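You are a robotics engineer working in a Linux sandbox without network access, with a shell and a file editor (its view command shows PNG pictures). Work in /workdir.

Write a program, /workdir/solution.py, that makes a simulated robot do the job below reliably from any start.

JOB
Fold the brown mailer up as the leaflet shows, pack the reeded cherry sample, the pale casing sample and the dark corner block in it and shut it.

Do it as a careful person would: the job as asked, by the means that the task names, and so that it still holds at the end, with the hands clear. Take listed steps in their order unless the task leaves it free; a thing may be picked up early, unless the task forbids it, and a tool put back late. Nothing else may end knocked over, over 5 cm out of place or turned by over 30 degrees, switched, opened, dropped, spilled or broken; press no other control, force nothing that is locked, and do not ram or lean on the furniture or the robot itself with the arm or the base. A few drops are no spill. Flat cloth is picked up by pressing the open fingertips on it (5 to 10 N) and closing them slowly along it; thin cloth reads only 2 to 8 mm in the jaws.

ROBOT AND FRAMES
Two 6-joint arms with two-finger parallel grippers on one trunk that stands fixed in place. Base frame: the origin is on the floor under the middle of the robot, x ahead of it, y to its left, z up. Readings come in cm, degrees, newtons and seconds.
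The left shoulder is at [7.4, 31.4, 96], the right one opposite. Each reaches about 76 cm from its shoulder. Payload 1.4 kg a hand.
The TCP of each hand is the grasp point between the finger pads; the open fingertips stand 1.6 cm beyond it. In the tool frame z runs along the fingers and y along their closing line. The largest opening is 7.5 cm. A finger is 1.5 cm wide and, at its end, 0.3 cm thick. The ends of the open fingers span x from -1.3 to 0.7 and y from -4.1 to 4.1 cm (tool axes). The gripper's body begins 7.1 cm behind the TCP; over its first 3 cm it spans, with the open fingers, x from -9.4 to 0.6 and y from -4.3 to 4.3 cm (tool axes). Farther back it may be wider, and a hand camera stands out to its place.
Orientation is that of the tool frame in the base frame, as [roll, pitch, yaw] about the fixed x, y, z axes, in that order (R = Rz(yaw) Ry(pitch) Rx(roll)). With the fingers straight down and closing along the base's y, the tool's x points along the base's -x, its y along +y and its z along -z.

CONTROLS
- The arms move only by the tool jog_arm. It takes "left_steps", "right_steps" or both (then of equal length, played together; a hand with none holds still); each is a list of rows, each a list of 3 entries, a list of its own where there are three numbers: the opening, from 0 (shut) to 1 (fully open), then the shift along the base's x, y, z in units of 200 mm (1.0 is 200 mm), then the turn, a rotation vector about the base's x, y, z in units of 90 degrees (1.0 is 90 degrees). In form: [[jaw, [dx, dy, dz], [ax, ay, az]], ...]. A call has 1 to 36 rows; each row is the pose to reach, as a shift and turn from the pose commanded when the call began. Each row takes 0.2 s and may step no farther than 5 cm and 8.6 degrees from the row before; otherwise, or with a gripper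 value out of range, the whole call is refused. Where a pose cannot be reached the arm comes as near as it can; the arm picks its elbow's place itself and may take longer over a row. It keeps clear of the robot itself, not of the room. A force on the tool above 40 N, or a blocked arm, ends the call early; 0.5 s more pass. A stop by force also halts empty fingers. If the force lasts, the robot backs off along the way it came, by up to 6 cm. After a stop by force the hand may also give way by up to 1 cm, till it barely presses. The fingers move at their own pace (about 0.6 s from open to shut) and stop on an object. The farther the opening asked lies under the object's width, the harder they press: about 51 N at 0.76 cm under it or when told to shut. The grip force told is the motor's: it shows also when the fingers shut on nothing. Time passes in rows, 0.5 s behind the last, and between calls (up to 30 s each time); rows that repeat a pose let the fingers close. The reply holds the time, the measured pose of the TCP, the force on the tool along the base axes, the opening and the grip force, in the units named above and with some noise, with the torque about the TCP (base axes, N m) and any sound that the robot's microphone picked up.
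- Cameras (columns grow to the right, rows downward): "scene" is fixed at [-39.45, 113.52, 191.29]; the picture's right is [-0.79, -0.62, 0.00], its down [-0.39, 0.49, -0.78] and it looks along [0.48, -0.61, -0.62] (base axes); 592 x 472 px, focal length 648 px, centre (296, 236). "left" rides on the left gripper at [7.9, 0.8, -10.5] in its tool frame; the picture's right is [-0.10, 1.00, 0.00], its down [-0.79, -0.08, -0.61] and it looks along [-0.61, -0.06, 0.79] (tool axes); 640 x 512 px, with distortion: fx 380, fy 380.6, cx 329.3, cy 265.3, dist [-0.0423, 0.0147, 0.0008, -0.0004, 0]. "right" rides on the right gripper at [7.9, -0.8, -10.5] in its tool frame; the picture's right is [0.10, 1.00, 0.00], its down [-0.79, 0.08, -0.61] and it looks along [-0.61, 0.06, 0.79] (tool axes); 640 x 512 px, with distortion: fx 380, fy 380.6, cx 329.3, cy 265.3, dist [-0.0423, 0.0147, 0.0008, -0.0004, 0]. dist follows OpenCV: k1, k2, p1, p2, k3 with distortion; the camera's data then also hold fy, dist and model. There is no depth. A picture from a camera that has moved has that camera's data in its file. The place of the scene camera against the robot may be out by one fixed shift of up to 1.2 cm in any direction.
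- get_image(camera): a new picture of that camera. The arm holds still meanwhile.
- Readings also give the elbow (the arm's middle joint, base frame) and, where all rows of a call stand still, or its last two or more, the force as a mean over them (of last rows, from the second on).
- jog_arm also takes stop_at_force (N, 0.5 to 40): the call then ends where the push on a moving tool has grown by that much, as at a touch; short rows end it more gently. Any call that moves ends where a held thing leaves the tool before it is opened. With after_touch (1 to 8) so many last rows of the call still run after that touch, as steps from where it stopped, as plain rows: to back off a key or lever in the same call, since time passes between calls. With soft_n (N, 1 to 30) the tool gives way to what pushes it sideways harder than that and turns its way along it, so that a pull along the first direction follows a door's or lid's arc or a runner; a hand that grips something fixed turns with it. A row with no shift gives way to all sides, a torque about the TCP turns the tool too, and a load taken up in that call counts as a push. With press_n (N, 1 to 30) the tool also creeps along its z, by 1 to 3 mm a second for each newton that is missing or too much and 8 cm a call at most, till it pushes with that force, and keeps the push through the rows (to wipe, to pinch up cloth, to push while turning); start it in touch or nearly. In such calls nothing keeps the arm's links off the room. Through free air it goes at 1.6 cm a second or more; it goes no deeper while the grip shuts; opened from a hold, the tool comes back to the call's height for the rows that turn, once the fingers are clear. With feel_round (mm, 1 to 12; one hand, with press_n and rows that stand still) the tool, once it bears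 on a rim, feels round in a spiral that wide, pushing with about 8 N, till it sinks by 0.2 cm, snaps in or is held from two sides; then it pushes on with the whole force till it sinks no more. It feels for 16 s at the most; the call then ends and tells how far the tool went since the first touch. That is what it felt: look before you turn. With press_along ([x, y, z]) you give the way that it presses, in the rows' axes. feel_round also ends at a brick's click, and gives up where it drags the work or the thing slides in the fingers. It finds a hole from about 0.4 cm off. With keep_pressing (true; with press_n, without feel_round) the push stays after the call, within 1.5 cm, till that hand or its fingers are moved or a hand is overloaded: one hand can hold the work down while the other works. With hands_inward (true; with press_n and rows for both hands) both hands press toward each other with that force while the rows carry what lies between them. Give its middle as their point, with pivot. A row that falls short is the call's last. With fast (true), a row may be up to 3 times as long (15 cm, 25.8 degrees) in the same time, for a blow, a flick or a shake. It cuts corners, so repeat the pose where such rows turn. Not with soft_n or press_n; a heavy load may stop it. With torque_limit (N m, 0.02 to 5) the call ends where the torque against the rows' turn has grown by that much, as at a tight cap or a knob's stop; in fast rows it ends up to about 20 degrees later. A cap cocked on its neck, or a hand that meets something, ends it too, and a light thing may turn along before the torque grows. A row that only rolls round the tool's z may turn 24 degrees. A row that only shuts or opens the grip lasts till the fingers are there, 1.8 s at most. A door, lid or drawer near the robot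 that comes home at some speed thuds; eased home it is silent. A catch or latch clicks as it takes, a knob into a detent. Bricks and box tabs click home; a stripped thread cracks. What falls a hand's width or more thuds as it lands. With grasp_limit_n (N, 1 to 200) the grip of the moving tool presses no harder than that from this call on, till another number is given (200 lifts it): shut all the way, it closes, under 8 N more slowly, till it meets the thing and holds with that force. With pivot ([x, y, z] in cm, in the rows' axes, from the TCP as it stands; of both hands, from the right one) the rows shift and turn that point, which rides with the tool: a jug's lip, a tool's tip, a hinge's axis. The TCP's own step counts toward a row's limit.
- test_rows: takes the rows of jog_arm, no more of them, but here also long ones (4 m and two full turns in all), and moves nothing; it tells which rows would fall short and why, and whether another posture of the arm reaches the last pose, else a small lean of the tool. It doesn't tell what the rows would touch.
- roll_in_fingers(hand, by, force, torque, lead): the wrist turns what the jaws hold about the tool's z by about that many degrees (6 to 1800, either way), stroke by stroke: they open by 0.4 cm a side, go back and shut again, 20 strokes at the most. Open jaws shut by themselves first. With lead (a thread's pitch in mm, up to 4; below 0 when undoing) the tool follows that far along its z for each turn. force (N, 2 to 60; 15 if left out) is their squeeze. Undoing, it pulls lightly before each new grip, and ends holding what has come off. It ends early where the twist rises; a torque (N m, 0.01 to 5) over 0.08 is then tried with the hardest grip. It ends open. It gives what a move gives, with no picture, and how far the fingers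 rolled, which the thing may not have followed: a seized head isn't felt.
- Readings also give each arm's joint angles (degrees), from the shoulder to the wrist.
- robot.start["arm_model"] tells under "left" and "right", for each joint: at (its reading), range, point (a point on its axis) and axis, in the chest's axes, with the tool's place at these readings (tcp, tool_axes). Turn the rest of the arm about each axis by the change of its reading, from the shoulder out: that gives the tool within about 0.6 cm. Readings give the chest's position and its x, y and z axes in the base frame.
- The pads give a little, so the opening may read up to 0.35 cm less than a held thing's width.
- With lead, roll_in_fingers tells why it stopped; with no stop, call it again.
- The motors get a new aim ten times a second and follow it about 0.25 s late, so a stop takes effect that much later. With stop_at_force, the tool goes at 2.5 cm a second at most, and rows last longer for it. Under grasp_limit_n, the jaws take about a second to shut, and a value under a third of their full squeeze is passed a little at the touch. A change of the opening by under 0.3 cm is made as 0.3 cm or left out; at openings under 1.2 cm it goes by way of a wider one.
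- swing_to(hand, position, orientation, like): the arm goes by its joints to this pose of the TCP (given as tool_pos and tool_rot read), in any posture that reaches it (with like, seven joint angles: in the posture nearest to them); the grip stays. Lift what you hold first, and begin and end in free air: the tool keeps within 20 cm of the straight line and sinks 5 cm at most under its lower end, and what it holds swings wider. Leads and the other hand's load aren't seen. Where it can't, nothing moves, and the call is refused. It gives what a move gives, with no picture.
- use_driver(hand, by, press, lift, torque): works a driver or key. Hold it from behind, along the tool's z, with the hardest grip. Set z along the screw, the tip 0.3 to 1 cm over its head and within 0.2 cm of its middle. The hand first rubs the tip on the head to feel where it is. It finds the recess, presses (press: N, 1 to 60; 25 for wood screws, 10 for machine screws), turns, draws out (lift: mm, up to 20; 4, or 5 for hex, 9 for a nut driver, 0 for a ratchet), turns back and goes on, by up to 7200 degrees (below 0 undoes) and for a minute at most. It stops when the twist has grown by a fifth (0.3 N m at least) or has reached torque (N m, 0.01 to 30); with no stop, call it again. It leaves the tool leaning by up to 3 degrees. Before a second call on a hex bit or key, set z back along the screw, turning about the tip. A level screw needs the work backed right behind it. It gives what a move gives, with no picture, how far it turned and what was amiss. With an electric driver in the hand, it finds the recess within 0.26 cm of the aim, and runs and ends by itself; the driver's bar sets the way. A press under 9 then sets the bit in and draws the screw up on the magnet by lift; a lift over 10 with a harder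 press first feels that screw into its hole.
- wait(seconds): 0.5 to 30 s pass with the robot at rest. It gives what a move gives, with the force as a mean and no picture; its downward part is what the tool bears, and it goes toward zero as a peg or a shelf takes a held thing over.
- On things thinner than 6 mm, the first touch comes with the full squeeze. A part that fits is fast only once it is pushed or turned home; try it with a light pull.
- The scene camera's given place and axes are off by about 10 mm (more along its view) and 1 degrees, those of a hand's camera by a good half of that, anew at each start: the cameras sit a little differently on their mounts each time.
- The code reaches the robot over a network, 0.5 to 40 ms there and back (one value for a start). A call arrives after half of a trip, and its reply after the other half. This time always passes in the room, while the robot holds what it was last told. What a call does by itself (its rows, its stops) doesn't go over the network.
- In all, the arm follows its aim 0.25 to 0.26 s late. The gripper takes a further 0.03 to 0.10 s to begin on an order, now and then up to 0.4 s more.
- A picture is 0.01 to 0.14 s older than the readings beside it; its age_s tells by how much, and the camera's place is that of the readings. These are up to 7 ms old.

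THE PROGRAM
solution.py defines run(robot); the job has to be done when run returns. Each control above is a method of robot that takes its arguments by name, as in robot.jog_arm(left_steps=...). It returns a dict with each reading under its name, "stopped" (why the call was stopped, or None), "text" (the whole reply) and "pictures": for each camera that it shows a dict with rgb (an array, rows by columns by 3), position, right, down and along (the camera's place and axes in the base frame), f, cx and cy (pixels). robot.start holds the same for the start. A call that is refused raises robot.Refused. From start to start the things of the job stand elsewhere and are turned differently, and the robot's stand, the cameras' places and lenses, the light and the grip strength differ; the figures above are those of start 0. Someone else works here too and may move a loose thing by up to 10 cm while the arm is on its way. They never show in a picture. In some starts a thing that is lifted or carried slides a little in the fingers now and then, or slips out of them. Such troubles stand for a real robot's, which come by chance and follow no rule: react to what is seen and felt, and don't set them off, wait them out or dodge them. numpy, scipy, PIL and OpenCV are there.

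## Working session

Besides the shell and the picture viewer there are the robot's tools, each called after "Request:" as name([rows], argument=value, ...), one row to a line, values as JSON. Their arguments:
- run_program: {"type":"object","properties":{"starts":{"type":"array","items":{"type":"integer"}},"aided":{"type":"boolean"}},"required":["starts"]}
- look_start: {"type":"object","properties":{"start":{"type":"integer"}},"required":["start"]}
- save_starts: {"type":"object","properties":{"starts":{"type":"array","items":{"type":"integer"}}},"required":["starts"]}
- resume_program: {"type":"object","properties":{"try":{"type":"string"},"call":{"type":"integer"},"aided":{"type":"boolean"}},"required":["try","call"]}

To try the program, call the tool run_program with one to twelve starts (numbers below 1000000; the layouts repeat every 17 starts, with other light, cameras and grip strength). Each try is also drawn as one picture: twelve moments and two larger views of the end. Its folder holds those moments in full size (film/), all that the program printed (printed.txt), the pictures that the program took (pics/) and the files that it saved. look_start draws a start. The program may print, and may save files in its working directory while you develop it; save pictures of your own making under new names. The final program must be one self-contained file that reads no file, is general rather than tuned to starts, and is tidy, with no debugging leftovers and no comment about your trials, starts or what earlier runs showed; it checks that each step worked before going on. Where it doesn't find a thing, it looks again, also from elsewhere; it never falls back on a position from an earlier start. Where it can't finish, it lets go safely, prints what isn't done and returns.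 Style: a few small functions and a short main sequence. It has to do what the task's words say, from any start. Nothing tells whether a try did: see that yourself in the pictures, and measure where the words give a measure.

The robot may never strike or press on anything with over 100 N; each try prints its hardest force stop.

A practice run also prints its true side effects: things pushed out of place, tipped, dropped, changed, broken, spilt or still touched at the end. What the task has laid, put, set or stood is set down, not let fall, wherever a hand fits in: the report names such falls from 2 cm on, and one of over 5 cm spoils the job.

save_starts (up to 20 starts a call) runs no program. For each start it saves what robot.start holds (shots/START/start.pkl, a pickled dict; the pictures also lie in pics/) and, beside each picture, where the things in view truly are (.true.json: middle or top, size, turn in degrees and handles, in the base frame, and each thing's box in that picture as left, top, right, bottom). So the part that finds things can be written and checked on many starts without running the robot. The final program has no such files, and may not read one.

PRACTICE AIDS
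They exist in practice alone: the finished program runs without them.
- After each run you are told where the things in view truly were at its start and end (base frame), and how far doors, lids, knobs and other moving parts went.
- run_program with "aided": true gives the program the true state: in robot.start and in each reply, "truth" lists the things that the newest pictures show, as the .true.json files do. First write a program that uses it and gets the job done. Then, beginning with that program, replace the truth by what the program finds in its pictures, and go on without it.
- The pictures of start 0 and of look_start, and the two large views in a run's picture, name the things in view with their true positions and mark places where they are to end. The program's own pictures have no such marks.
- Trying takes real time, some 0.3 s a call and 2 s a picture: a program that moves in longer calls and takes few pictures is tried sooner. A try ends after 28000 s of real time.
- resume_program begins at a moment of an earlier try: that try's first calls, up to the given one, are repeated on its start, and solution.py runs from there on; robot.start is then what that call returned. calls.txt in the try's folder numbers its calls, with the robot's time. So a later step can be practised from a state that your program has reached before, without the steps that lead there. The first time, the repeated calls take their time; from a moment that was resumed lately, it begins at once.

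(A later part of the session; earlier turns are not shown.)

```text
truly, parts that move: brown mailer front wall turns from 90 (shut) to 0 (open) degrees: 0 at the start, -1.5 to 90.4 on the way, 89.4 at the end; brown mailer left inner wall turns from 90 (shut) to 0 (open) degrees: 0 at the start, 0 to 104.6 on the way, 86.8 at the end; brown mailer left front ear turns from 90 (shut) to 0 (open) degrees: -0 at the start, -0 to 145.3 on the way, 89.5 at the end; brown mailer left wall top turns from 90 (shut) to 0 (open) degrees: 0 at the start, -0.1 to 150.5 on the way, 92.5 at the end; brown mailer right front ear turns from 90 (shut) to 0 (open) degrees: -0 at the start, -0 to 141.4 on the way, 89.5 at the end; brown mailer left outer wall turns from 90 (shut) to 0 (open) degrees: -0 at the start, -0.6 to 90.4 on the way, 89.6 at the end; brown mailer right outer wall turns from 90 (shut) to 0 (open) degrees: -0 at the start, -0 to 90.4 on the way, 89.6 at the end; brown mailer right wall top turns from 90 (shut) to 0 (open) degrees: 0 at the start, -0.3 to 150.8 on the way, 90.5 at the end
The mailer is folded, packed and shut.

start 78: the program ran to its end; ended at 1041 s after 551 calls; force stops 0; side effects: none; picture: runs/128_start78/film.png
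truly, at the start (base frame, cm): brown mailer middle [50.1, -8.3, 74.1], turned 170.0 degrees; reeded cherry sample middle [43.5, 29.8, 74.9], turned -92.0 degrees; brown mailer inside top [50.0, -8.7, 74.3], turned 170.0 degrees; pale casing sample middle [56.3, 30.6, 74.9], turned 62.0 degrees; dark corner block middle [63.2, -39.9, 74.9], turned -116.0 degrees; brown mailer right back ear middle [36.8, -14.9, 74.1], turned to 0.0 degrees (shut 90.0, open 0.0); brown mailer right inner wall middle [30.5, -5.1, 74.1], turned to -0.0 degrees (shut 90.0, open 0.0); brown mailer right wall top middle [33.8, -5.6, 74.1], turned to -0.0 degrees (shut 90.0, open 0.0); brown mailer right outer wall middle [37.3, -6.2, 74.1], turned to -0.0 degrees (shut 90.0, open 0.0); brown mailer right lid wing middle [36.3, -23.8, 74.1], turned to 0.0 degrees (shut 90.0, open 0.0); brown mailer back wall middle [48.6, -17.0, 74.1], turned to -0.0 degrees (shut 90.0, open 0.0); brown mailer right front ear middle [39.7, 2.2, 74.1], turned to -0.0 degrees (shut 90.0, open 0.0); brown mailer lid middle [47.2, -25.6, 74.1], turned to -0.0 degrees (shut 90.0, open 0.0); brown mailer tuck flap middle [45.9, -33.7, 74.1], turned to -0.0 degrees (shut 90.0, open 0.0); brown mailer front wall middle [51.6, 0.3, 74.1], turned to 0.0 degrees (shut 90.0, open 0.0); brown mailer left back ear middle [60.5, -18.9, 74.1], turned to 0.0 degrees (shut 90.0, open 0.0)
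truly, at the end (base frame, cm): brown mailer middle [43.5, 1.0, 74.1], turned -83.0 degrees; reeded cherry sample middle [43.2, 6.0, 75.2], turned -86.0 degrees; brown mailer inside top [43.9, 1.0, 74.3], turned -83.0 degrees; pale casing sample middle [44.2, -4.1, 75.2], turned 98.0 degrees; dark corner block middle [43.7, 0.9, 75.2], turned -83.0 degrees; brown mailer left wall top middle [42.4, 10.4, 80.5], turned to 84.3 degrees (shut 90.0, open 0.0); brown mailer left outer wall middle [42.3, 10.8, 77.3], turned to 89.6 degrees (shut 90.0, open 0.0); brown mailer right wall top middle [44.7, -8.5, 80.5], turned to 86.2 degrees (shut 90.0, open 0.0); brown mailer left inner wall middle [42.4, 10.0, 77.4], turned to 95.0 degrees (shut 90.0, open 0.0); brown mailer left lid wing middle [42.6, 9.6, 77.9], turned to 90.5 degrees (shut 90.0, open 0.0); brown mailer right outer wall middle [44.7, -8.8, 77.3], turned to 89.6 degrees (shut 90.0, open 0.0); brown mailer right inner wall middle [44.6, -8.1, 77.4], turned to 93.1 degrees (shut 90.0, open 0.0); brown mailer right lid wing middle [44.7, -7.6, 77.9], turned to 91.6 degrees (shut 90.0, open 0.0); brown mailer right back ear middle [47.7, -8.1, 77.1], turned to 89.5 degrees (shut 90.0, open 0.0); brown mailer lid middle [43.6, 1.0, 80.2], turned to 91.5 degrees (shut 90.0, open 0.0); brown mailer front wall middle [37.9, 0.3, 77.3], turned to 89.4 degrees (shut 90.0, open 0.0)
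truly, parts that move: brown mailer right back ear turns from 90 (shut) to 0 (open) degrees: 0 at the start, -78.6 to 145.8 on the way, 89.5 at the end; brown mailer right inner wall turns from 90 (shut) to 0 (open) degrees: -0 at the start, -0 to 109 on the way, 93.1 at the end; brown mailer right wall top turns from 90 (shut) to 0 (open) degrees: -0 at the start, -0.1 to 149.5 on the way, 86.2 at the end; brown mailer right outer wall turns from 90 (shut) to 0 (open) degrees: -0 at the start, -0.1 to 90.4 on the way, 89.6 at the end; brown mailer right lid wing turns from 90 (shut) to 0 (open) degrees: 0 at the start, 0 to 155.3 on the way, 91.6 at the end; brown mailer back wall turns from 90 (shut) to 0 (open) degrees: -0 at the start, -0.1 to 161.2 on the way, 90.9 at the end; brown mailer right front ear turns from 90 (shut) to 0 (open) degrees: -0 at the start, -0 to 141 on the way, 89.5 at the end; brown mailer lid turns from 90 (shut) to 0 (open) degrees: -0 at the start, -6.4 to 91.5 on the way, 91.5 at the end
The mailer is folded, packed and shut.

start 79: the program ran to its end; ended at 1008 s after 539 calls; force stops 0; side effects: none; picture: runs/128_start79/film.png
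truly, at the start (base frame, cm): brown mailer middle [51.9, 6.2, 74.1], turned 57.0 degrees; reeded cherry sample middle [67.4, 33.8, 74.9], turned 76.0 degrees; brown mailer inside top [51.6, 6.4, 74.3], turned 57.0 degrees; pale casing sample middle [45.7, 37.4, 74.9], turned -138.0 degrees; dark corner block middle [40.5, -46.7, 74.9], turned 129.0 degrees; brown mailer tuck flap middle [30.3, 20.2, 74.1], turned to -0.0 degrees (shut 90.0, open 0.0); brown mailer lid middle [37.2, 15.7, 74.1], turned to -0.0 degrees (shut 90.0, open 0.0); brown mailer left lid wing middle [31.2, 6.4, 74.1], turned to 0.0 degrees (shut 90.0, open 0.0); brown mailer left back ear middle [38.1, 0.8, 74.1], turned to 0.0 degrees (shut 90.0, open 0.0); brown mailer left inner wall middle [41.1, -10.5, 74.1], turned to 0.0 degrees (shut 90.0, open 0.0); brown mailer back wall middle [44.5, 11.0, 74.1], turned to -0.0 degrees (shut 90.0, open 0.0); brown mailer left wall top middle [43.0, -7.7, 74.1], turned to 0.0 degrees (shut 90.0, open 0.0); brown mailer right lid wing middle [43.2, 24.9, 74.1], turned to 0.0 degrees (shut 90.0, open 0.0); brown mailer left outer wall middle [44.8, -4.7, 74.1], turned to -0.0 degrees (shut 90.0, open 0.0); brown mailer right back ear middle [51.1, 21.0, 74.1], turned to 0.0 degrees (shut 90.0, open 0.0); brown mailer left front ear middle [52.7, -8.6, 74.1], turned to -0.0 degrees (shut 90.0, open 0.0)
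truly, at the end (base frame, cm): brown mailer middle [42.4, 0.5, 74.1], turned -87.0 degrees; reeded cherry sample middle [42.5, 5.6, 75.2], turned 90.0 degrees; brown mailer inside top [42.8, 0.5, 74.3], turned -87.0 degrees; pale casing sample middle [43.0, -4.3, 75.2], turned -89.0 degrees; dark corner block middle [42.6, 0.5, 75.2], turned -177.0 degrees; brown mailer left wall top middle [42.0, 10.0, 80.5], turned to 89.9 degrees (shut 90.0, open 0.0); brown mailer right wall top middle [42.8, -9.0, 80.5], turned to 87.8 degrees (shut 90.0, open 0.0); brown mailer left outer wall middle [42.0, 10.3, 77.3], turned to 89.6 degrees (shut 90.0, open 0.0); brown mailer left lid wing middle [42.1, 9.2, 77.9], turned to 89.0 degrees (shut 90.0, open 0.0); brown mailer right outer wall middle [42.9, -9.4, 77.3], turned to 89.6 degrees (shut 90.0, open 0.0); brown mailer right inner wall middle [42.8, -8.6, 77.4], turned to 91.5 degrees (shut 90.0, open 0.0); brown mailer right lid wing middle [42.9, -8.2, 77.9], turned to 89.0 degrees (shut 90.0, open 0.0); brown mailer right back ear middle [45.9, -8.9, 77.1], turned to 89.5 degrees (shut 90.0, open 0.0); brown mailer lid middle [42.5, 0.5, 80.2], turned to 91.5 degrees (shut 90.0, open 0.0); brown mailer front wall middle [36.7, 0.2, 77.3], turned to 89.4 degrees (shut 90.0, open 0.0); brown mailer tuck flap middle [37.0, 0.2, 77.2], turned to 88.1 degrees (shut 90.0, open 0.0)
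truly, parts that move: brown mailer tuck flap turns from 90 (shut) to 0 (open) degrees: -0 at the start, -0.3 to 126 on the way, 88.1 at the end; brown mailer lid turns from 90 (shut) to 0 (open) degrees: -0 at the start, -6.5 to 91.5 on the way, 91.5 at the end; brown mailer left lid wing turns from 90 (shut) to 0 (open) degrees: 0 at the start, 0 to 149 on the way, 89 at the end; brown mailer left back ear turns from 90 (shut) to 0 (open) degrees: 0 at the start, -78.3 to 142.9 on the way, 89.5 at the end; brown mailer left inner wall turns from 90 (shut) to 0 (open) degrees: 0 at the start, 0 to 109 on the way, 89.4 at the end; brown mailer back wall turns from 90 (shut) to 0 (open) degrees: -0 at the start, -0 to 161.1 on the way, 90.9 at the end; brown mailer left wall top turns from 90 (shut) to 0 (open) degrees: 0 at the start, -0.1 to 144.5 on the way, 89.9 at the end; brown mailer right lid wing turns from 90 (shut) to 0 (open) degrees: 0 at the start, 0 to 151.3 on the way, 89 at the end
The mailer is folded, packed and shut.

start 80: the program ran to its end; ended at 1041 s after 562 calls; force stops 0; side effects: none; picture: runs/128_start80/film.png
truly, at the start (base frame, cm): brown mailer middle [37.6, -6.1, 74.1], turned -113.0 degrees; reeded cherry sample middle [45.6, 25.9, 74.9], turned 34.0 degrees; brown mailer inside top [37.9, -6.2, 74.3], turned -113.0 degrees; pale casing sample middle [29.7, 21.0, 74.9], turned -125.0 degrees; dark corner block middle [44.2, -33.2, 74.9], turned 175.0 degrees; brown mailer right outer wall middle [32.6, -18.1, 74.1], turned to -0.0 degrees (shut 90.0, open 0.0); brown mailer right front ear middle [25.0, -13.8, 74.1], turned to -0.0 degrees (shut 90.0, open 0.0); brown mailer right wall top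 middle [31.2, -21.3, 74.1], turned to 0.0 degrees (shut 90.0, open 0.0); brown mailer right inner wall middle [29.9, -24.5, 74.1], turned to 0.0 degrees (shut 90.0, open 0.0); brown mailer right back ear middle [41.0, -20.5, 74.1], turned to 0.0 degrees (shut 90.0, open 0.0); brown mailer front wall middle [29.4, -2.7, 74.1], turned to 0.0 degrees (shut 90.0, open 0.0); brown mailer left front ear middle [34.1, 8.3, 74.1], turned to -0.0 degrees (shut 90.0, open 0.0); brown mailer back wall middle [45.7, -9.5, 74.1], turned to -0.0 degrees (shut 90.0, open 0.0); brown mailer right lid wing middle [49.5, -23.0, 74.1], turned to 0.0 degrees (shut 90.0, open 0.0); brown mailer left outer wall middle [42.5, 5.9, 74.1], turned to -0.0 degrees (shut 90.0, open 0.0); brown mailer left wall top middle [43.9, 9.1, 74.1], turned to 0.0 degrees (shut 90.0, open 0.0)
truly, at the end (base frame, cm): brown mailer middle [44.0, 0.3, 74.1], turned -83.0 degrees; reeded cherry sample middle [43.4, 5.4, 75.2], turned 95.0 degrees; brown mailer inside top [44.4, 0.4, 74.3], turned -83.0 degrees; pale casing sample middle [44.9, -4.2, 75.2], turned -83.0 degrees; dark corner block middle [44.2, 0.6, 75.2], turned -172.0 degrees; brown mailer left wall top middle [42.8, 9.8, 80.5], turned to 89.7 degrees (shut 90.0, open 0.0); brown mailer left outer wall middle [42.8, 10.1, 77.3], turned to 89.6 degrees (shut 90.0, open 0.0); brown mailer right wall top middle [45.1, -9.1, 80.4], turned to 91.7 degrees (shut 90.0, open 0.0); brown mailer left lid wing middle [43.0, 8.9, 77.9], turned to 91.8 degrees (shut 90.0, open 0.0); brown mailer right outer wall middle [45.2, -9.4, 77.3], turned to 89.6 degrees (shut 90.0, open 0.0); brown mailer right inner wall middle [45.1, -8.7, 77.3], turned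 to 87.6 degrees (shut 90.0, open 0.0); brown mailer right lid wing middle [45.1, -8.3, 77.9], turned to 89.0 degrees (shut 90.0, open 0.0); brown mailer right back ear middle [48.2, -8.7, 77.1], turned to 89.5 degrees (shut 90.0, open 0.0); brown mailer lid middle [44.0, 0.3, 80.2], turned to 91.5 degrees (shut 90.0, open 0.0); brown mailer front wall middle [38.3, -0.4, 77.3], turned to 89.4 degrees (shut 90.0, open 0.0); brown mailer tuck flap middle [38.6, -0.3, 77.2], turned to 88.1 degrees (shut 90.0, open 0.0)
truly, parts that move: brown mailer right outer wall turns from 90 (shut) to 0 (open) degrees: -0 at the start, -0 to 90.4 on the way, 89.6 at the end; brown mailer right front ear turns from 90 (shut) to 0 (open) degrees: -0 at the start, -0 to 145.3 on the way, 89.5 at the end; brown mailer right wall top turns from 90 (shut) to 0 (open) degrees: 0 at the start, -0.2 to 148.6 on the way, 91.7 at the end; brown mailer right inner wall turns from 90 (shut) to 0 (open) degrees: 0 at the start, 0 to 99.7 on the way, 87.6 at the end; brown mailer right back ear turns from 90 (shut) to 0 (open) degrees: 0 at the start, -77.3 to 149.7 on the way, 89.5 at the end; brown mailer front wall turns from 90 (shut) to 0 (open) degrees: 0 at the start, -0.7 to 90.1 on the way, 89.4 at the end; brown mailer left front ear turns from 90 (shut) to 0 (open) degrees: -0 at the start, -0 to 142.7 on the way, 89.5 at the end; brown mailer back wall turns from 90 (shut) to 0 (open) degrees: -0 at the start, -0 to 160.8 on the way, 90.9 at the end
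The mailer is folded, packed and shut.

start 81: the program ran to its end; ended at 1018 s after 531 calls; force stops 0; side effects: none; picture: runs/128_start81/film.png
truly, at the start (base frame, cm): brown mailer middle [42.4, -14.4, 74.1], turned -92.0 degrees; reeded cherry sample middle [33.6, 18.7, 74.9], turned 127.0 degrees; brown mailer inside top [42.8, -14.5, 74.3], turned -92.0 degrees; pale casing sample middle [54.6, 13.4, 74.9], turned -134.0 degrees; dark corner block middle [37.9, -52.2, 74.9], turned 69.0 degrees; brown mailer left front ear middle [34.1, -2.2, 74.1], turned to -0.0 degrees (shut 90.0, open 0.0); brown mailer left inner wall middle [43.1, 5.5, 74.1], turned to 0.0 degrees (shut 90.0, open 0.0); brown mailer left wall top middle [42.9, 2.0, 74.1], turned to 0.0 degrees (shut 90.0, open 0.0); brown mailer left outer wall middle [42.8, -1.5, 74.1], turned to -0.0 degrees (shut 90.0, open 0.0); brown mailer right front ear middle [33.3, -26.1, 74.1], turned to -0.0 degrees (shut 90.0, open 0.0); brown mailer front wall middle [33.6, -14.2, 74.1], turned to 0.0 degrees (shut 90.0, open 0.0); brown mailer right outer wall middle [42.0, -27.4, 74.1], turned to -0.0 degrees (shut 90.0, open 0.0); brown mailer right wall top middle [41.8, -30.9, 74.1], turned to 0.0 degrees (shut 90.0, open 0.0); brown mailer right inner wall middle [41.7, -34.3, 74.1], turned to 0.0 degrees (shut 90.0, open 0.0); brown mailer left back ear middle [51.5, -2.7, 74.1], turned to 0.0 degrees (shut 90.0, open 0.0); brown mailer right back ear middle [50.7, -26.7, 74.1], turned to 0.0 degrees (shut 90.0, open 0.0)
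truly, at the end (base frame, cm): brown mailer middle [43.4, 0.3, 74.1], turned -84.0 degrees; reeded cherry sample middle [43.6, 5.4, 75.2], turned 94.0 degrees; brown mailer inside top [43.8, 0.3, 74.3], turned -84.0 degrees; pale casing sample middle [44.3, -4.1, 75.2], turned -85.0 degrees; dark corner block middle [43.6, 0.6, 75.2], turned 95.0 degrees; brown mailer left wall top middle [42.4, 9.8, 80.5], turned to 89.0 degrees (shut 90.0, open 0.0); brown mailer left outer wall middle [42.4, 10.1, 77.3], turned to 89.6 degrees (shut 90.0, open 0.0); brown mailer right wall top middle [44.4, -9.2, 80.5], turned to 89.4 degrees (shut 90.0, open 0.0); brown mailer left lid wing middle [42.6, 9.0, 77.9], turned to 89.1 degrees (shut 90.0, open 0.0); brown mailer right outer wall middle [44.4, -9.5, 77.3], turned to 89.6 degrees (shut 90.0, open 0.0); brown mailer right inner wall middle [44.4, -8.8, 77.4], turned to 89.9 degrees (shut 90.0, open 0.0); brown mailer right lid wing middle [44.4, -8.3, 77.9], turned to 91.5 degrees (shut 90.0, open 0.0); brown mailer right back ear middle [47.5, -8.8, 77.1], turned to 89.5 degrees (shut 90.0, open 0.0); brown mailer lid middle [43.5, 0.3, 80.2], turned to 91.5 degrees (shut 90.0, open 0.0); brown mailer front wall middle [37.8, -0.3, 77.3], turned to 89.4 degrees (shut 90.0, open 0.0); brown mailer tuck flap middle [38.1, -0.3, 77.2], turned to 88.1 degrees (shut 90.0, open 0.0)
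truly, parts that move: brown mailer left front ear turns from 90 (shut) to 0 (open) degrees: -0 at the start, -0 to 144.7 on the way, 89.5 at the end; brown mailer left inner wall turns from 90 (shut) to 0 (open) degrees: 0 at the start, 0 to 106.2 on the way, 90.3 at the end; brown mailer left wall top turns from 90 (shut) to 0 (open) degrees: 0 at the start, -0.2 to 146.3 on the way, 89 at the end; brown mailer left outer wall turns from 90 (shut) to 0 (open) degrees: -0 at the start, -0.4 to 90.4 on the way, 89.6 at the end; brown mailer right front ear turns from 90 (shut) to 0 (open) degrees: -0 at the start, -0 to 141.4 on the way, 89.5 at the end; brown mailer front wall turns from 90 (shut) to 0 (open) degrees: 0 at the start, -0.7 to 90.2 on the way, 89.4 at the end; brown mailer right outer wall turns from 90 (shut) to 0 (open) degrees: -0 at the start, -0 to 90.4 on the way, 89.6 at the end; brown mailer right wall top turns from 90 (shut) to 0 (open) degrees: 0 at the start, -0.3 to 150.6 on the way, 89.4 at the end
The mailer is folded, packed and shut.

start 82: the program ran to its end; ended at 1045 s after 547 calls; force stops 0; side effects: none; picture: runs/128_start82/film.png
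truly, at the start (base frame, cm): brown mailer middle [40.9, -12.5, 74.1], turned -105.0 degrees; reeded cherry sample middle [34.1, 15.5, 74.9], turned -37.0 degrees; brown mailer inside top [41.3, -12.6, 74.3], turned -105.0 degrees; pale casing sample middle [63.3, 12.5, 74.9], turned 7.0 degrees; dark corner block middle [49.8, -37.9, 74.9], turned 119.0 degrees; brown mailer right front ear middle [29.4, -21.8, 74.1], turned to -0.0 degrees (shut 90.0, open 0.0); brown mailer right outer wall middle [37.5, -25.0, 74.1], turned to -0.0 degrees (shut 90.0, open 0.0); brown mailer left front ear middle [35.7, 1.4, 74.1], turned to -0.0 degrees (shut 90.0, open 0.0); brown mailer front wall middle [32.5, -10.2, 74.1], turned to 0.0 degrees (shut 90.0, open 0.0); brown mailer right wall top middle [36.6, -28.4, 74.1], turned to 0.0 degrees (shut 90.0, open 0.0); brown mailer right inner wall middle [35.7, -31.7, 74.1], turned to 0.0 degrees (shut 90.0, open 0.0); brown mailer left wall top middle [45.2, 3.5, 74.1], turned to 0.0 degrees (shut 90.0, open 0.0); brown mailer left inner wall middle [46.1, 6.8, 74.1], turned to 0.0 degrees (shut 90.0, open 0.0); brown mailer right back ear middle [46.2, -26.3, 74.1], turned to 0.0 degrees (shut 90.0, open 0.0); brown mailer left outer wall middle [44.3, 0.1, 74.1], turned to -0.0 degrees (shut 90.0, open 0.0); brown mailer back wall middle [49.4, -14.8, 74.1], turned to -0.0 degrees (shut 90.0, open 0.0)
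truly, at the end (base frame, cm): brown mailer middle [43.3, 0.1, 74.1], turned -83.0 degrees; reeded cherry sample middle [42.7, 4.9, 75.2], turned -85.0 degrees; brown mailer inside top [43.7, 0.1, 74.3], turned -83.0 degrees; pale casing sample middle [43.8, -4.7, 75.2], turned -83.0 degrees; dark corner block middle [43.5, 0.2, 75.2], turned 98.0 degrees; brown mailer left wall top middle [42.1, 9.5, 80.5], turned to 90.4 degrees (shut 90.0, open 0.0); brown mailer left outer wall middle [42.1, 9.9, 77.3], turned to 89.6 degrees (shut 90.0, open 0.0); brown mailer right wall top middle [44.5, -9.4, 80.4], turned to 90.7 degrees (shut 90.0, open 0.0); brown mailer left inner wall middle [42.1, 9.2, 77.3], turned to 89.0 degrees (shut 90.0, open 0.0); brown mailer left lid wing middle [42.3, 8.8, 77.9], turned to 89.0 degrees (shut 90.0, open 0.0); brown mailer right outer wall middle [44.5, -9.7, 77.3], turned to 89.6 degrees (shut 90.0, open 0.0); brown mailer right inner wall middle [44.4, -9.0, 77.3], turned to 88.6 degrees (shut 90.0, open 0.0); brown mailer right lid wing middle [44.5, -8.5, 77.9], turned to 90.9 degrees (shut 90.0, open 0.0); brown mailer right back ear middle [47.5, -9.0, 77.1], turned to 89.5 degrees (shut 90.0, open 0.0); brown mailer front wall middle [37.6, -0.6, 77.3], turned to 89.4 degrees (shut 90.0, open 0.0); brown mailer lid middle [43.3, 0.1, 80.2], turned to 91.5 degrees (shut 90.0, open 0.0)
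truly, parts that move: brown mailer right front ear turns from 90 (shut) to 0 (open) degrees: -0 at the start, -0 to 141.6 on the way, 89.5 at the end; brown mailer right outer wall turns from 90 (shut) to 0 (open) degrees: -0 at the start, -0 to 90.4 on the way, 89.6 at the end; brown mailer left front ear turns from 90 (shut) to 0 (open) degrees: -0 at the start, -0 to 148.4 on the way, 89.5 at the end; brown mailer front wall turns from 90 (shut) to 0 (open) degrees: 0 at the start, -1.2 to 90.6 on the way, 89.4 at the end; brown mailer right wall top turns from 90 (shut) to 0 (open) degrees: 0 at the start, -0.2 to 147.6 on the way, 90.7 at the end; brown mailer right inner wall turns from 90 (shut) to 0 (open) degrees: 0 at the start, 0 to 109.6 on the way, 88.6 at the end; brown mailer left wall top turns from 90 (shut) to 0 (open) degrees: 0 at the start, -0.2 to 147.9 on the way, 90.4 at the end; brown mailer left inner wall turns from 90 (shut) to 0 (open) degrees: 0 at the start, 0 to 103.8 on the way, 89 at the end
The mailer is folded, packed and shut.

start 83: the program ran to its end; ended at 1058 s after 559 calls; force stops 0; side effects: none; picture: runs/128_start83/film.png
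truly, at the start (base frame, cm): brown mailer middle [40.0, -18.6, 74.1], turned -177.0 degrees; reeded cherry sample middle [42.7, 8.7, 74.9], turned 152.0 degrees; brown mailer inside top [40.0, -19.0, 74.3], turned -177.0 degrees; pale casing sample middle [36.4, 22.7, 74.9], turned -48.0 degrees; dark corner block middle [36.3, -53.6, 74.9], turned -108.0 degrees; brown mailer right back ear middle [28.4, -27.9, 74.1], turned to 0.0 degrees (shut 90.0, open 0.0); brown mailer right outer wall middle [27.0, -19.2, 74.1], turned to -0.0 degrees (shut 90.0, open 0.0); brown mailer right wall top middle [23.5, -19.4, 74.1], turned to 0.0 degrees (shut 90.0, open 0.0); brown mailer right lid wing middle [29.8, -36.6, 74.1], turned to 0.0 degrees (shut 90.0, open 0.0); brown mailer right inner wall middle [20.1, -19.6, 74.1], turned to 0.0 degrees (shut 90.0, open 0.0); brown mailer back wall middle [40.4, -27.4, 74.1], turned to -0.0 degrees (shut 90.0, open 0.0); brown mailer right front ear middle [27.6, -10.5, 74.1], turned to -0.0 degrees (shut 90.0, open 0.0); brown mailer lid middle [40.8, -36.0, 74.1], turned to -0.0 degrees (shut 90.0, open 0.0); brown mailer front wall middle [39.6, -9.9, 74.1], turned to 0.0 degrees (shut 90.0, open 0.0); brown mailer tuck flap middle [41.2, -44.3, 74.1], turned to -0.0 degrees (shut 90.0, open 0.0); brown mailer left back ear middle [52.4, -26.7, 74.1], turned to 0.0 degrees (shut 90.0, open 0.0)
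truly, at the end (base frame, cm): brown mailer middle [43.2, 0.7, 74.1], turned -82.0 degrees; reeded cherry sample middle [43.3, 5.6, 75.2], turned -84.0 degrees; brown mailer inside top [43.6, 0.7, 74.3], turned -82.0 degrees; pale casing sample middle [44.4, -4.1, 75.2], turned -83.0 degrees; dark corner block middle [43.2, 0.7, 75.2], turned -83.0 degrees; brown mailer left wall top middle [41.9, 10.1, 80.4], turned to 91.9 degrees (shut 90.0, open 0.0); brown mailer left outer wall middle [41.9, 10.4, 77.3], turned to 89.6 degrees (shut 90.0, open 0.0); brown mailer left inner wall middle [42.0, 9.7, 77.3], turned to 87.4 degrees (shut 90.0, open 0.0); brown mailer left lid wing middle [42.2, 9.3, 77.9], turned to 89.0 degrees (shut 90.0, open 0.0); brown mailer right wall top middle [44.4, -8.8, 80.4], turned to 91.7 degrees (shut 90.0, open 0.0); brown mailer right outer wall middle [44.5, -9.1, 77.3], turned to 89.6 degrees (shut 90.0, open 0.0); brown mailer right inner wall middle [44.4, -8.4, 77.3], turned to 87.7 degrees (shut 90.0, open 0.0); brown mailer right lid wing middle [44.4, -8.0, 77.9], turned to 89.0 degrees (shut 90.0, open 0.0); brown mailer right back ear middle [47.5, -8.4, 77.1], turned to 89.5 degrees (shut 90.0, open 0.0); brown mailer lid middle [43.2, 0.7, 80.2], turned to 91.5 degrees (shut 90.0, open 0.0); brown mailer front wall middle [37.6, -0.1, 77.3], turned to 89.4 degrees (shut 90.0, open 0.0)
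truly, parts that move: brown mailer right back ear turns from 90 (shut) to 0 (open) degrees: 0 at the start, -78.3 to 149.3 on the way, 89.5 at the end; brown mailer right outer wall turns from 90 (shut) to 0 (open) degrees: -0 at the start, -0 to 90.4 on the way, 89.6 at the end; brown mailer right wall top turns from 90 (shut) to 0 (open) degrees: 0 at the start, 0 to 150.2 on the way, 91.7 at the end; brown mailer right lid wing turns from 90 (shut) to 0 (open) degrees: 0 at the start, 0 to 150.3 on the way, 89 at the end; brown mailer right inner wall turns from 90 (shut) to 0 (open) degrees: 0 at the start, 0 to 105.2 on the way, 87.7 at the end; brown mailer back wall turns from 90 (shut) to 0 (open) degrees: -0 at the start, -0 to 161 on the way, 90.9 at the end; brown mailer right front ear turns from 90 (shut) to 0 (open) degrees: -0 at the start, -0 to 142 on the way, 89.5 at the end; brown mailer lid turns from 90 (shut) to 0 (open) degrees: -0 at the start, -5.5 to 91.5 on the way, 91.5 at the end
The mailer is folded, packed and shut.

start 84: the program ran to its end; ended at 1047 s after 558 calls; force stops 0; side effects: none; picture: runs/128_start84/film.png
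truly, at the start (base frame, cm): brown mailer middle [41.6, -4.5, 74.1], turned -86.0 degrees; reeded cherry sample middle [33.2, 26.8, 74.9], turned 104.0 degrees; brown mailer inside top [42.0, -4.5, 74.3], turned -86.0 degrees; pale casing sample middle [57.8, 17.8, 74.9], turned -105.0 degrees; dark corner block middle [48.6, -40.5, 74.9], turned -137.0 degrees; brown mailer right front ear middle [33.8, -17.1, 74.1], turned to -0.0 degrees (shut 90.0, open 0.0); brown mailer front wall middle [32.8, -5.2, 74.1], turned to 0.0 degrees (shut 90.0, open 0.0); brown mailer right outer wall middle [42.5, -17.5, 74.1], turned to -0.0 degrees (shut 90.0, open 0.0); brown mailer right wall top middle [42.8, -20.9, 74.1], turned to 0.0 degrees (shut 90.0, open 0.0); brown mailer left front ear middle [32.0, 6.8, 74.1], turned to -0.0 degrees (shut 90.0, open 0.0); brown mailer left inner wall middle [40.1, 15.4, 74.1], turned to 0.0 degrees (shut 90.0, open 0.0); brown mailer left wall top middle [40.3, 11.9, 74.1], turned to 0.0 degrees (shut 90.0, open 0.0); brown mailer right inner wall middle [43.1, -24.4, 74.1], turned to 0.0 degrees (shut 90.0, open 0.0); brown mailer left outer wall middle [40.6, 8.5, 74.1], turned to -0.0 degrees (shut 90.0, open 0.0); brown mailer right back ear middle [51.1, -15.8, 74.1], turned to 0.0 degrees (shut 90.0, open 0.0); brown mailer back wall middle [50.4, -3.8, 74.1], turned to -0.0 degrees (shut 90.0, open 0.0)
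truly, at the end (base frame, cm): brown mailer middle [44.7, 0.2, 74.1], turned -83.0 degrees; reeded cherry sample middle [44.9, 5.1, 75.2], turned 96.0 degrees; brown mailer inside top [45.1, 0.2, 74.3], turned -83.0 degrees; pale casing sample middle [45.7, -4.7, 75.2], turned -82.0 degrees; dark corner block middle [45.0, 0.4, 75.2], turned -82.0 degrees; brown mailer left wall top middle [43.5, 9.6, 80.4], turned to 90.5 degrees (shut 90.0, open 0.0); brown mailer right wall top middle [45.9, -9.3, 80.5], turned to 89.4 degrees (shut 90.0, open 0.0); brown mailer left outer wall middle [43.5, 10.0, 77.3], turned to 89.6 degrees (shut 90.0, open 0.0); brown mailer left inner wall middle [43.6, 9.3, 77.3], turned to 88.8 degrees (shut 90.0, open 0.0); brown mailer left lid wing middle [43.8, 8.8, 77.9], turned to 91.9 degrees (shut 90.0, open 0.0); brown mailer right outer wall middle [46.0, -9.6, 77.3], turned to 89.6 degrees (shut 90.0, open 0.0); brown mailer right inner wall middle [45.9, -8.9, 77.4], turned to 90.0 degrees (shut 90.0, open 0.0); brown mailer right lid wing middle [45.9, -8.4, 77.9], turned to 91.6 degrees (shut 90.0, open 0.0); brown mailer right back ear middle [49.0, -8.9, 77.1], turned to 89.5 degrees (shut 90.0, open 0.0); brown mailer front wall middle [39.1, -0.5, 77.3], turned to 89.3 degrees (shut 90.0, open 0.0); brown mailer tuck flap middle [39.4, -0.5, 77.2], turned to 88.1 degrees (shut 90.0, open 0.0)
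truly, parts that move: brown mailer right front ear turns from 90 (shut) to 0 (open) degrees: -0 at the start, -0 to 143.1 on the way, 89.5 at the end; brown mailer front wall turns from 90 (shut) to 0 (open) degrees: 0 at the start, -1 to 90 on the way, 89.3 at the end; brown mailer right outer wall turns from 90 (shut) to 0 (open) degrees: -0 at the start, -0 to 90.4 on the way, 89.6 at the end; brown mailer right wall top turns from 90 (shut) to 0 (open) degrees: 0 at the start, -0.2 to 147.4 on the way, 89.4 at the end; brown mailer left front ear turns from 90 (shut) to 0 (open) degrees: -0 at the start, -0 to 147.1 on the way, 89.5 at the end; brown mailer left inner wall turns from 90 (shut) to 0 (open) degrees: 0 at the start, 0 to 105.4 on the way, 88.8 at the end; brown mailer left wall top turns from 90 (shut) to 0 (open) degrees: 0 at the start, 0 to 145.6 on the way, 90.5 at the end; brown mailer right inner wall turns from 90 (shut) to 0 (open) degrees: 0 at the start, 0 to 108.3 on the way, 90 at the end
The mailer is folded, packed and shut.

start 85: the program ran to its end; ended at 1012 s after 523 calls; force stops 0; side effects: none; picture: runs/128_start85/film.png
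truly, at the start (base frame, cm): brown mailer middle [46.9, 10.9, 74.1], turned 51.0 degrees; reeded cherry sample middle [43.7, 41.3, 74.9], turned 103.0 degrees; brown mailer inside top [46.5, 11.2, 74.3], turned 51.0 degrees; pale casing sample middle [63.0, 39.2, 74.9], turned 153.0 degrees; dark corner block middle [49.8, -39.2, 74.9], turned 45.0 degrees; brown mailer left inner wall middle [34.4, -4.6, 74.1], turned to 0.0 degrees (shut 90.0, open 0.0); brown mailer left wall top middle [36.5, -1.9, 74.1], turned to 0.0 degrees (shut 90.0, open 0.0); brown mailer left back ear middle [32.6, 7.0, 74.1], turned to 0.0 degrees (shut 90.0, open 0.0); brown mailer left outer wall middle [38.7, 0.8, 74.1], turned to -0.0 degrees (shut 90.0, open 0.0); brown mailer left lid wing middle [26.3, 13.3, 74.1], turned to 0.0 degrees (shut 90.0, open 0.0); brown mailer left front ear middle [46.1, -3.8, 74.1], turned to -0.0 degrees (shut 90.0, open 0.0); brown mailer tuck flap middle [26.8, 27.0, 74.1], turned to -0.0 degrees (shut 90.0, open 0.0); brown mailer lid middle [33.3, 21.9, 74.1], turned to -0.0 degrees (shut 90.0, open 0.0); brown mailer right lid wing middle [40.1, 30.5, 74.1], turned to 0.0 degrees (shut 90.0, open 0.0); brown mailer back wall middle [40.0, 16.5, 74.1], turned to -0.0 degrees (shut 90.0, open 0.0); brown mailer right back ear middle [47.6, 25.7, 74.1], turned to 0.0 degrees (shut 90.0, open 0.0)
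truly, at the end (base frame, cm): brown mailer middle [43.1, 0.8, 74.1], turned -80.0 degrees; reeded cherry sample middle [43.0, 5.8, 75.2], turned 97.0 degrees; brown mailer inside top [43.4, 0.8, 74.3], turned -80.0 degrees; pale casing sample middle [44.4, -4.0, 75.2], turned 101.0 degrees; dark corner block middle [43.5, 1.0, 75.2], turned 99.0 degrees; brown mailer left wall top middle [41.5, 10.1, 80.5], turned to 89.3 degrees (shut 90.0, open 0.0); brown mailer left outer wall middle [41.4, 10.5, 77.3], turned to 89.6 degrees (shut 90.0, open 0.0); brown mailer left lid wing middle [41.7, 9.4, 77.9], turned to 89.1 degrees (shut 90.0, open 0.0); brown mailer right wall top middle [44.6, -8.6, 80.5], turned to 89.0 degrees (shut 90.0, open 0.0); brown mailer right outer wall middle [44.7, -9.0, 77.3], turned to 89.6 degrees (shut 90.0, open 0.0); brown mailer right inner wall middle [44.6, -8.3, 77.4], turned to 90.3 degrees (shut 90.0, open 0.0); brown mailer right lid wing middle [44.6, -7.7, 77.9], turned to 92.0 degrees (shut 90.0, open 0.0); brown mailer right back ear middle [47.7, -8.1, 77.1], turned to 89.5 degrees (shut 90.0, open 0.0); brown mailer lid middle [43.1, 0.8, 80.2], turned to 91.5 degrees (shut 90.0, open 0.0); brown mailer front wall middle [37.4, -0.2, 77.3], turned to 89.4 degrees (shut 90.0, open 0.0); brown mailer tuck flap middle [37.7, -0.1, 77.2], turned to 88.1 degrees (shut 90.0, open 0.0)
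truly, parts that move: brown mailer left inner wall turns from 90 (shut) to 0 (open) degrees: 0 at the start, 0 to 110.3 on the way, 90.1 at the end; brown mailer left wall top turns from 90 (shut) to 0 (open) degrees: 0 at the start, 0 to 145.2 on the way, 89.3 at the end; brown mailer left back ear turns from 90 (shut) to 0 (open) degrees: 0 at the start, -77.6 to 140.9 on the way, 89.5 at the end; brown mailer left outer wall turns from 90 (shut) to 0 (open) degrees: -0 at the start, -0.4 to 90.4 on the way, 89.6 at the end; brown mailer left lid wing turns from 90 (shut) to 0 (open) degrees: 0 at the start, 0 to 151.6 on the way, 89.1 at the end; brown mailer left front ear turns from 90 (shut) to 0 (open) degrees: -0 at the start, -0 to 147.6 on the way, 89.5 at the end; brown mailer tuck flap turns from 90 (shut) to 0 (open) degrees: -0 at the start, -0 to 119 on the way, 88.1 at the end; brown mailer lid turns from 90 (shut) to 0 (open) degrees: -0 at the start, -5.7 to 91.5 on the way, 91.5 at the end
The mailer is folded, packed and shut.

start 86: the program ran to its end; ended at 1025 s after 541 calls; force stops 0; side effects: none; picture: runs/128_start86/film.png
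truly, at the start (base frame, cm): brown mailer middle [37.4, -6.8, 74.1], turned -102.0 degrees; reeded cherry sample middle [29.8, 17.2, 74.9], turned -6.0 degrees; brown mailer inside top [37.8, -6.9, 74.3], turned -102.0 degrees; pale casing sample middle [41.3, 30.1, 74.9], turned 88.0 degrees; dark corner block middle [37.7, -39.5, 74.9], turned 80.0 degrees; brown mailer left front ear middle [31.4, 6.7, 74.1], turned to -0.0 degrees (shut 90.0, open 0.0); brown mailer front wall middle [28.8, -5.0, 74.1], turned to 0.0 degrees (shut 90.0, open 0.0); brown mailer right front ear middle [26.4, -16.8, 74.1], turned to -0.0 degrees (shut 90.0, open 0.0); brown mailer left outer wall middle [40.1, 5.9, 74.1], turned to -0.0 degrees (shut 90.0, open 0.0); brown mailer left wall top middle [40.8, 9.3, 74.1], turned to 0.0 degrees (shut 90.0, open 0.0); brown mailer left inner wall middle [41.5, 12.7, 74.1], turned to 0.0 degrees (shut 90.0, open 0.0); brown mailer right outer wall middle [34.7, -19.6, 74.1], turned to -0.0 degrees (shut 90.0, open 0.0); brown mailer right wall top middle [34.0, -23.0, 74.1], turned to 0.0 degrees (shut 90.0, open 0.0); brown mailer right inner wall middle [33.3, -26.3, 74.1], turned to 0.0 degrees (shut 90.0, open 0.0); brown mailer left back ear middle [48.3, 3.1, 74.1], turned to 0.0 degrees (shut 90.0, open 0.0); brown mailer right back ear middle [43.4, -20.4, 74.1], turned to 0.0 degrees (shut 90.0, open 0.0)
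truly, at the end (base frame, cm): brown mailer middle [44.0, 0.4, 74.1], turned -83.0 degrees; reeded cherry sample middle [43.4, 5.7, 75.2], turned 95.0 degrees; brown mailer inside top [44.4, 0.5, 74.3], turned -83.0 degrees; pale casing sample middle [44.8, -4.6, 75.2], turned 99.0 degrees; dark corner block middle [44.3, 0.8, 75.2], turned 97.0 degrees; brown mailer left wall top middle [42.9, 9.9, 80.4], turned to 90.7 degrees (shut 90.0, open 0.0); brown mailer right wall top middle [45.1, -9.0, 80.5], turned to 86.5 degrees (shut 90.0, open 0.0); brown mailer left outer wall middle [42.9, 10.2, 77.3], turned to 89.6 degrees (shut 90.0, open 0.0); brown mailer left inner wall middle [43.0, 9.5, 77.3], turned to 88.6 degrees (shut 90.0, open 0.0); brown mailer left lid wing middle [43.1, 9.1, 77.9], turned to 89.0 degrees (shut 90.0, open 0.0); brown mailer right outer wall middle [45.2, -9.4, 77.3], turned to 89.6 degrees (shut 90.0, open 0.0); brown mailer right inner wall middle [45.1, -8.7, 77.4], turned to 92.9 degrees (shut 90.0, open 0.0); brown mailer right lid wing middle [45.1, -7.9, 77.9], turned to 97.2 degrees (shut 90.0, open 0.0); brown mailer right back ear middle [48.2, -8.7, 77.1], turned to 89.5 degrees (shut 90.0, open 0.0); brown mailer front wall middle [38.4, -0.2, 77.3], turned to 89.3 degrees (shut 90.0, open 0.0); brown mailer tuck flap middle [38.7, -0.2, 77.2], turned to 88.1 degrees (shut 90.0, open 0.0)
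truly, parts that move: brown mailer left front ear turns from 90 (shut) to 0 (open) degrees: -0 at the start, -0 to 143.3 on the way, 89.5 at the end; brown mailer front wall turns from 90 (shut) to 0 (open) degrees: 0 at the start, -1.5 to 90.7 on the way, 89.3 at the end; brown mailer right front ear turns from 90 (shut) to 0 (open) degrees: -0 at the start, -0.1 to 141.9 on the way, 89.5 at the end; brown mailer left outer wall turns from 90 (shut) to 0 (open) degrees: -0 at the start, -0.3 to 90.4 on the way, 89.6 at the end; brown mailer left wall top turns from 90 (shut) to 0 (open) degrees: 0 at the start, 0 to 144.6 on the way, 90.7 at the end; brown mailer left inner wall turns from 90 (shut) to 0 (open) degrees: 0 at the start, 0 to 109.6 on the way, 88.6 at the end; brown mailer right outer wall turns from 90 (shut) to 0 (open) degrees: -0 at the start, -0 to 90.4 on the way, 89.6 at the end; brown mailer right wall top turns from 90 (shut) to 0 (open) degrees: 0 at the start, 0 to 147.7 on the way, 86.5 at the end
The mailer is folded, packed and shut.
```

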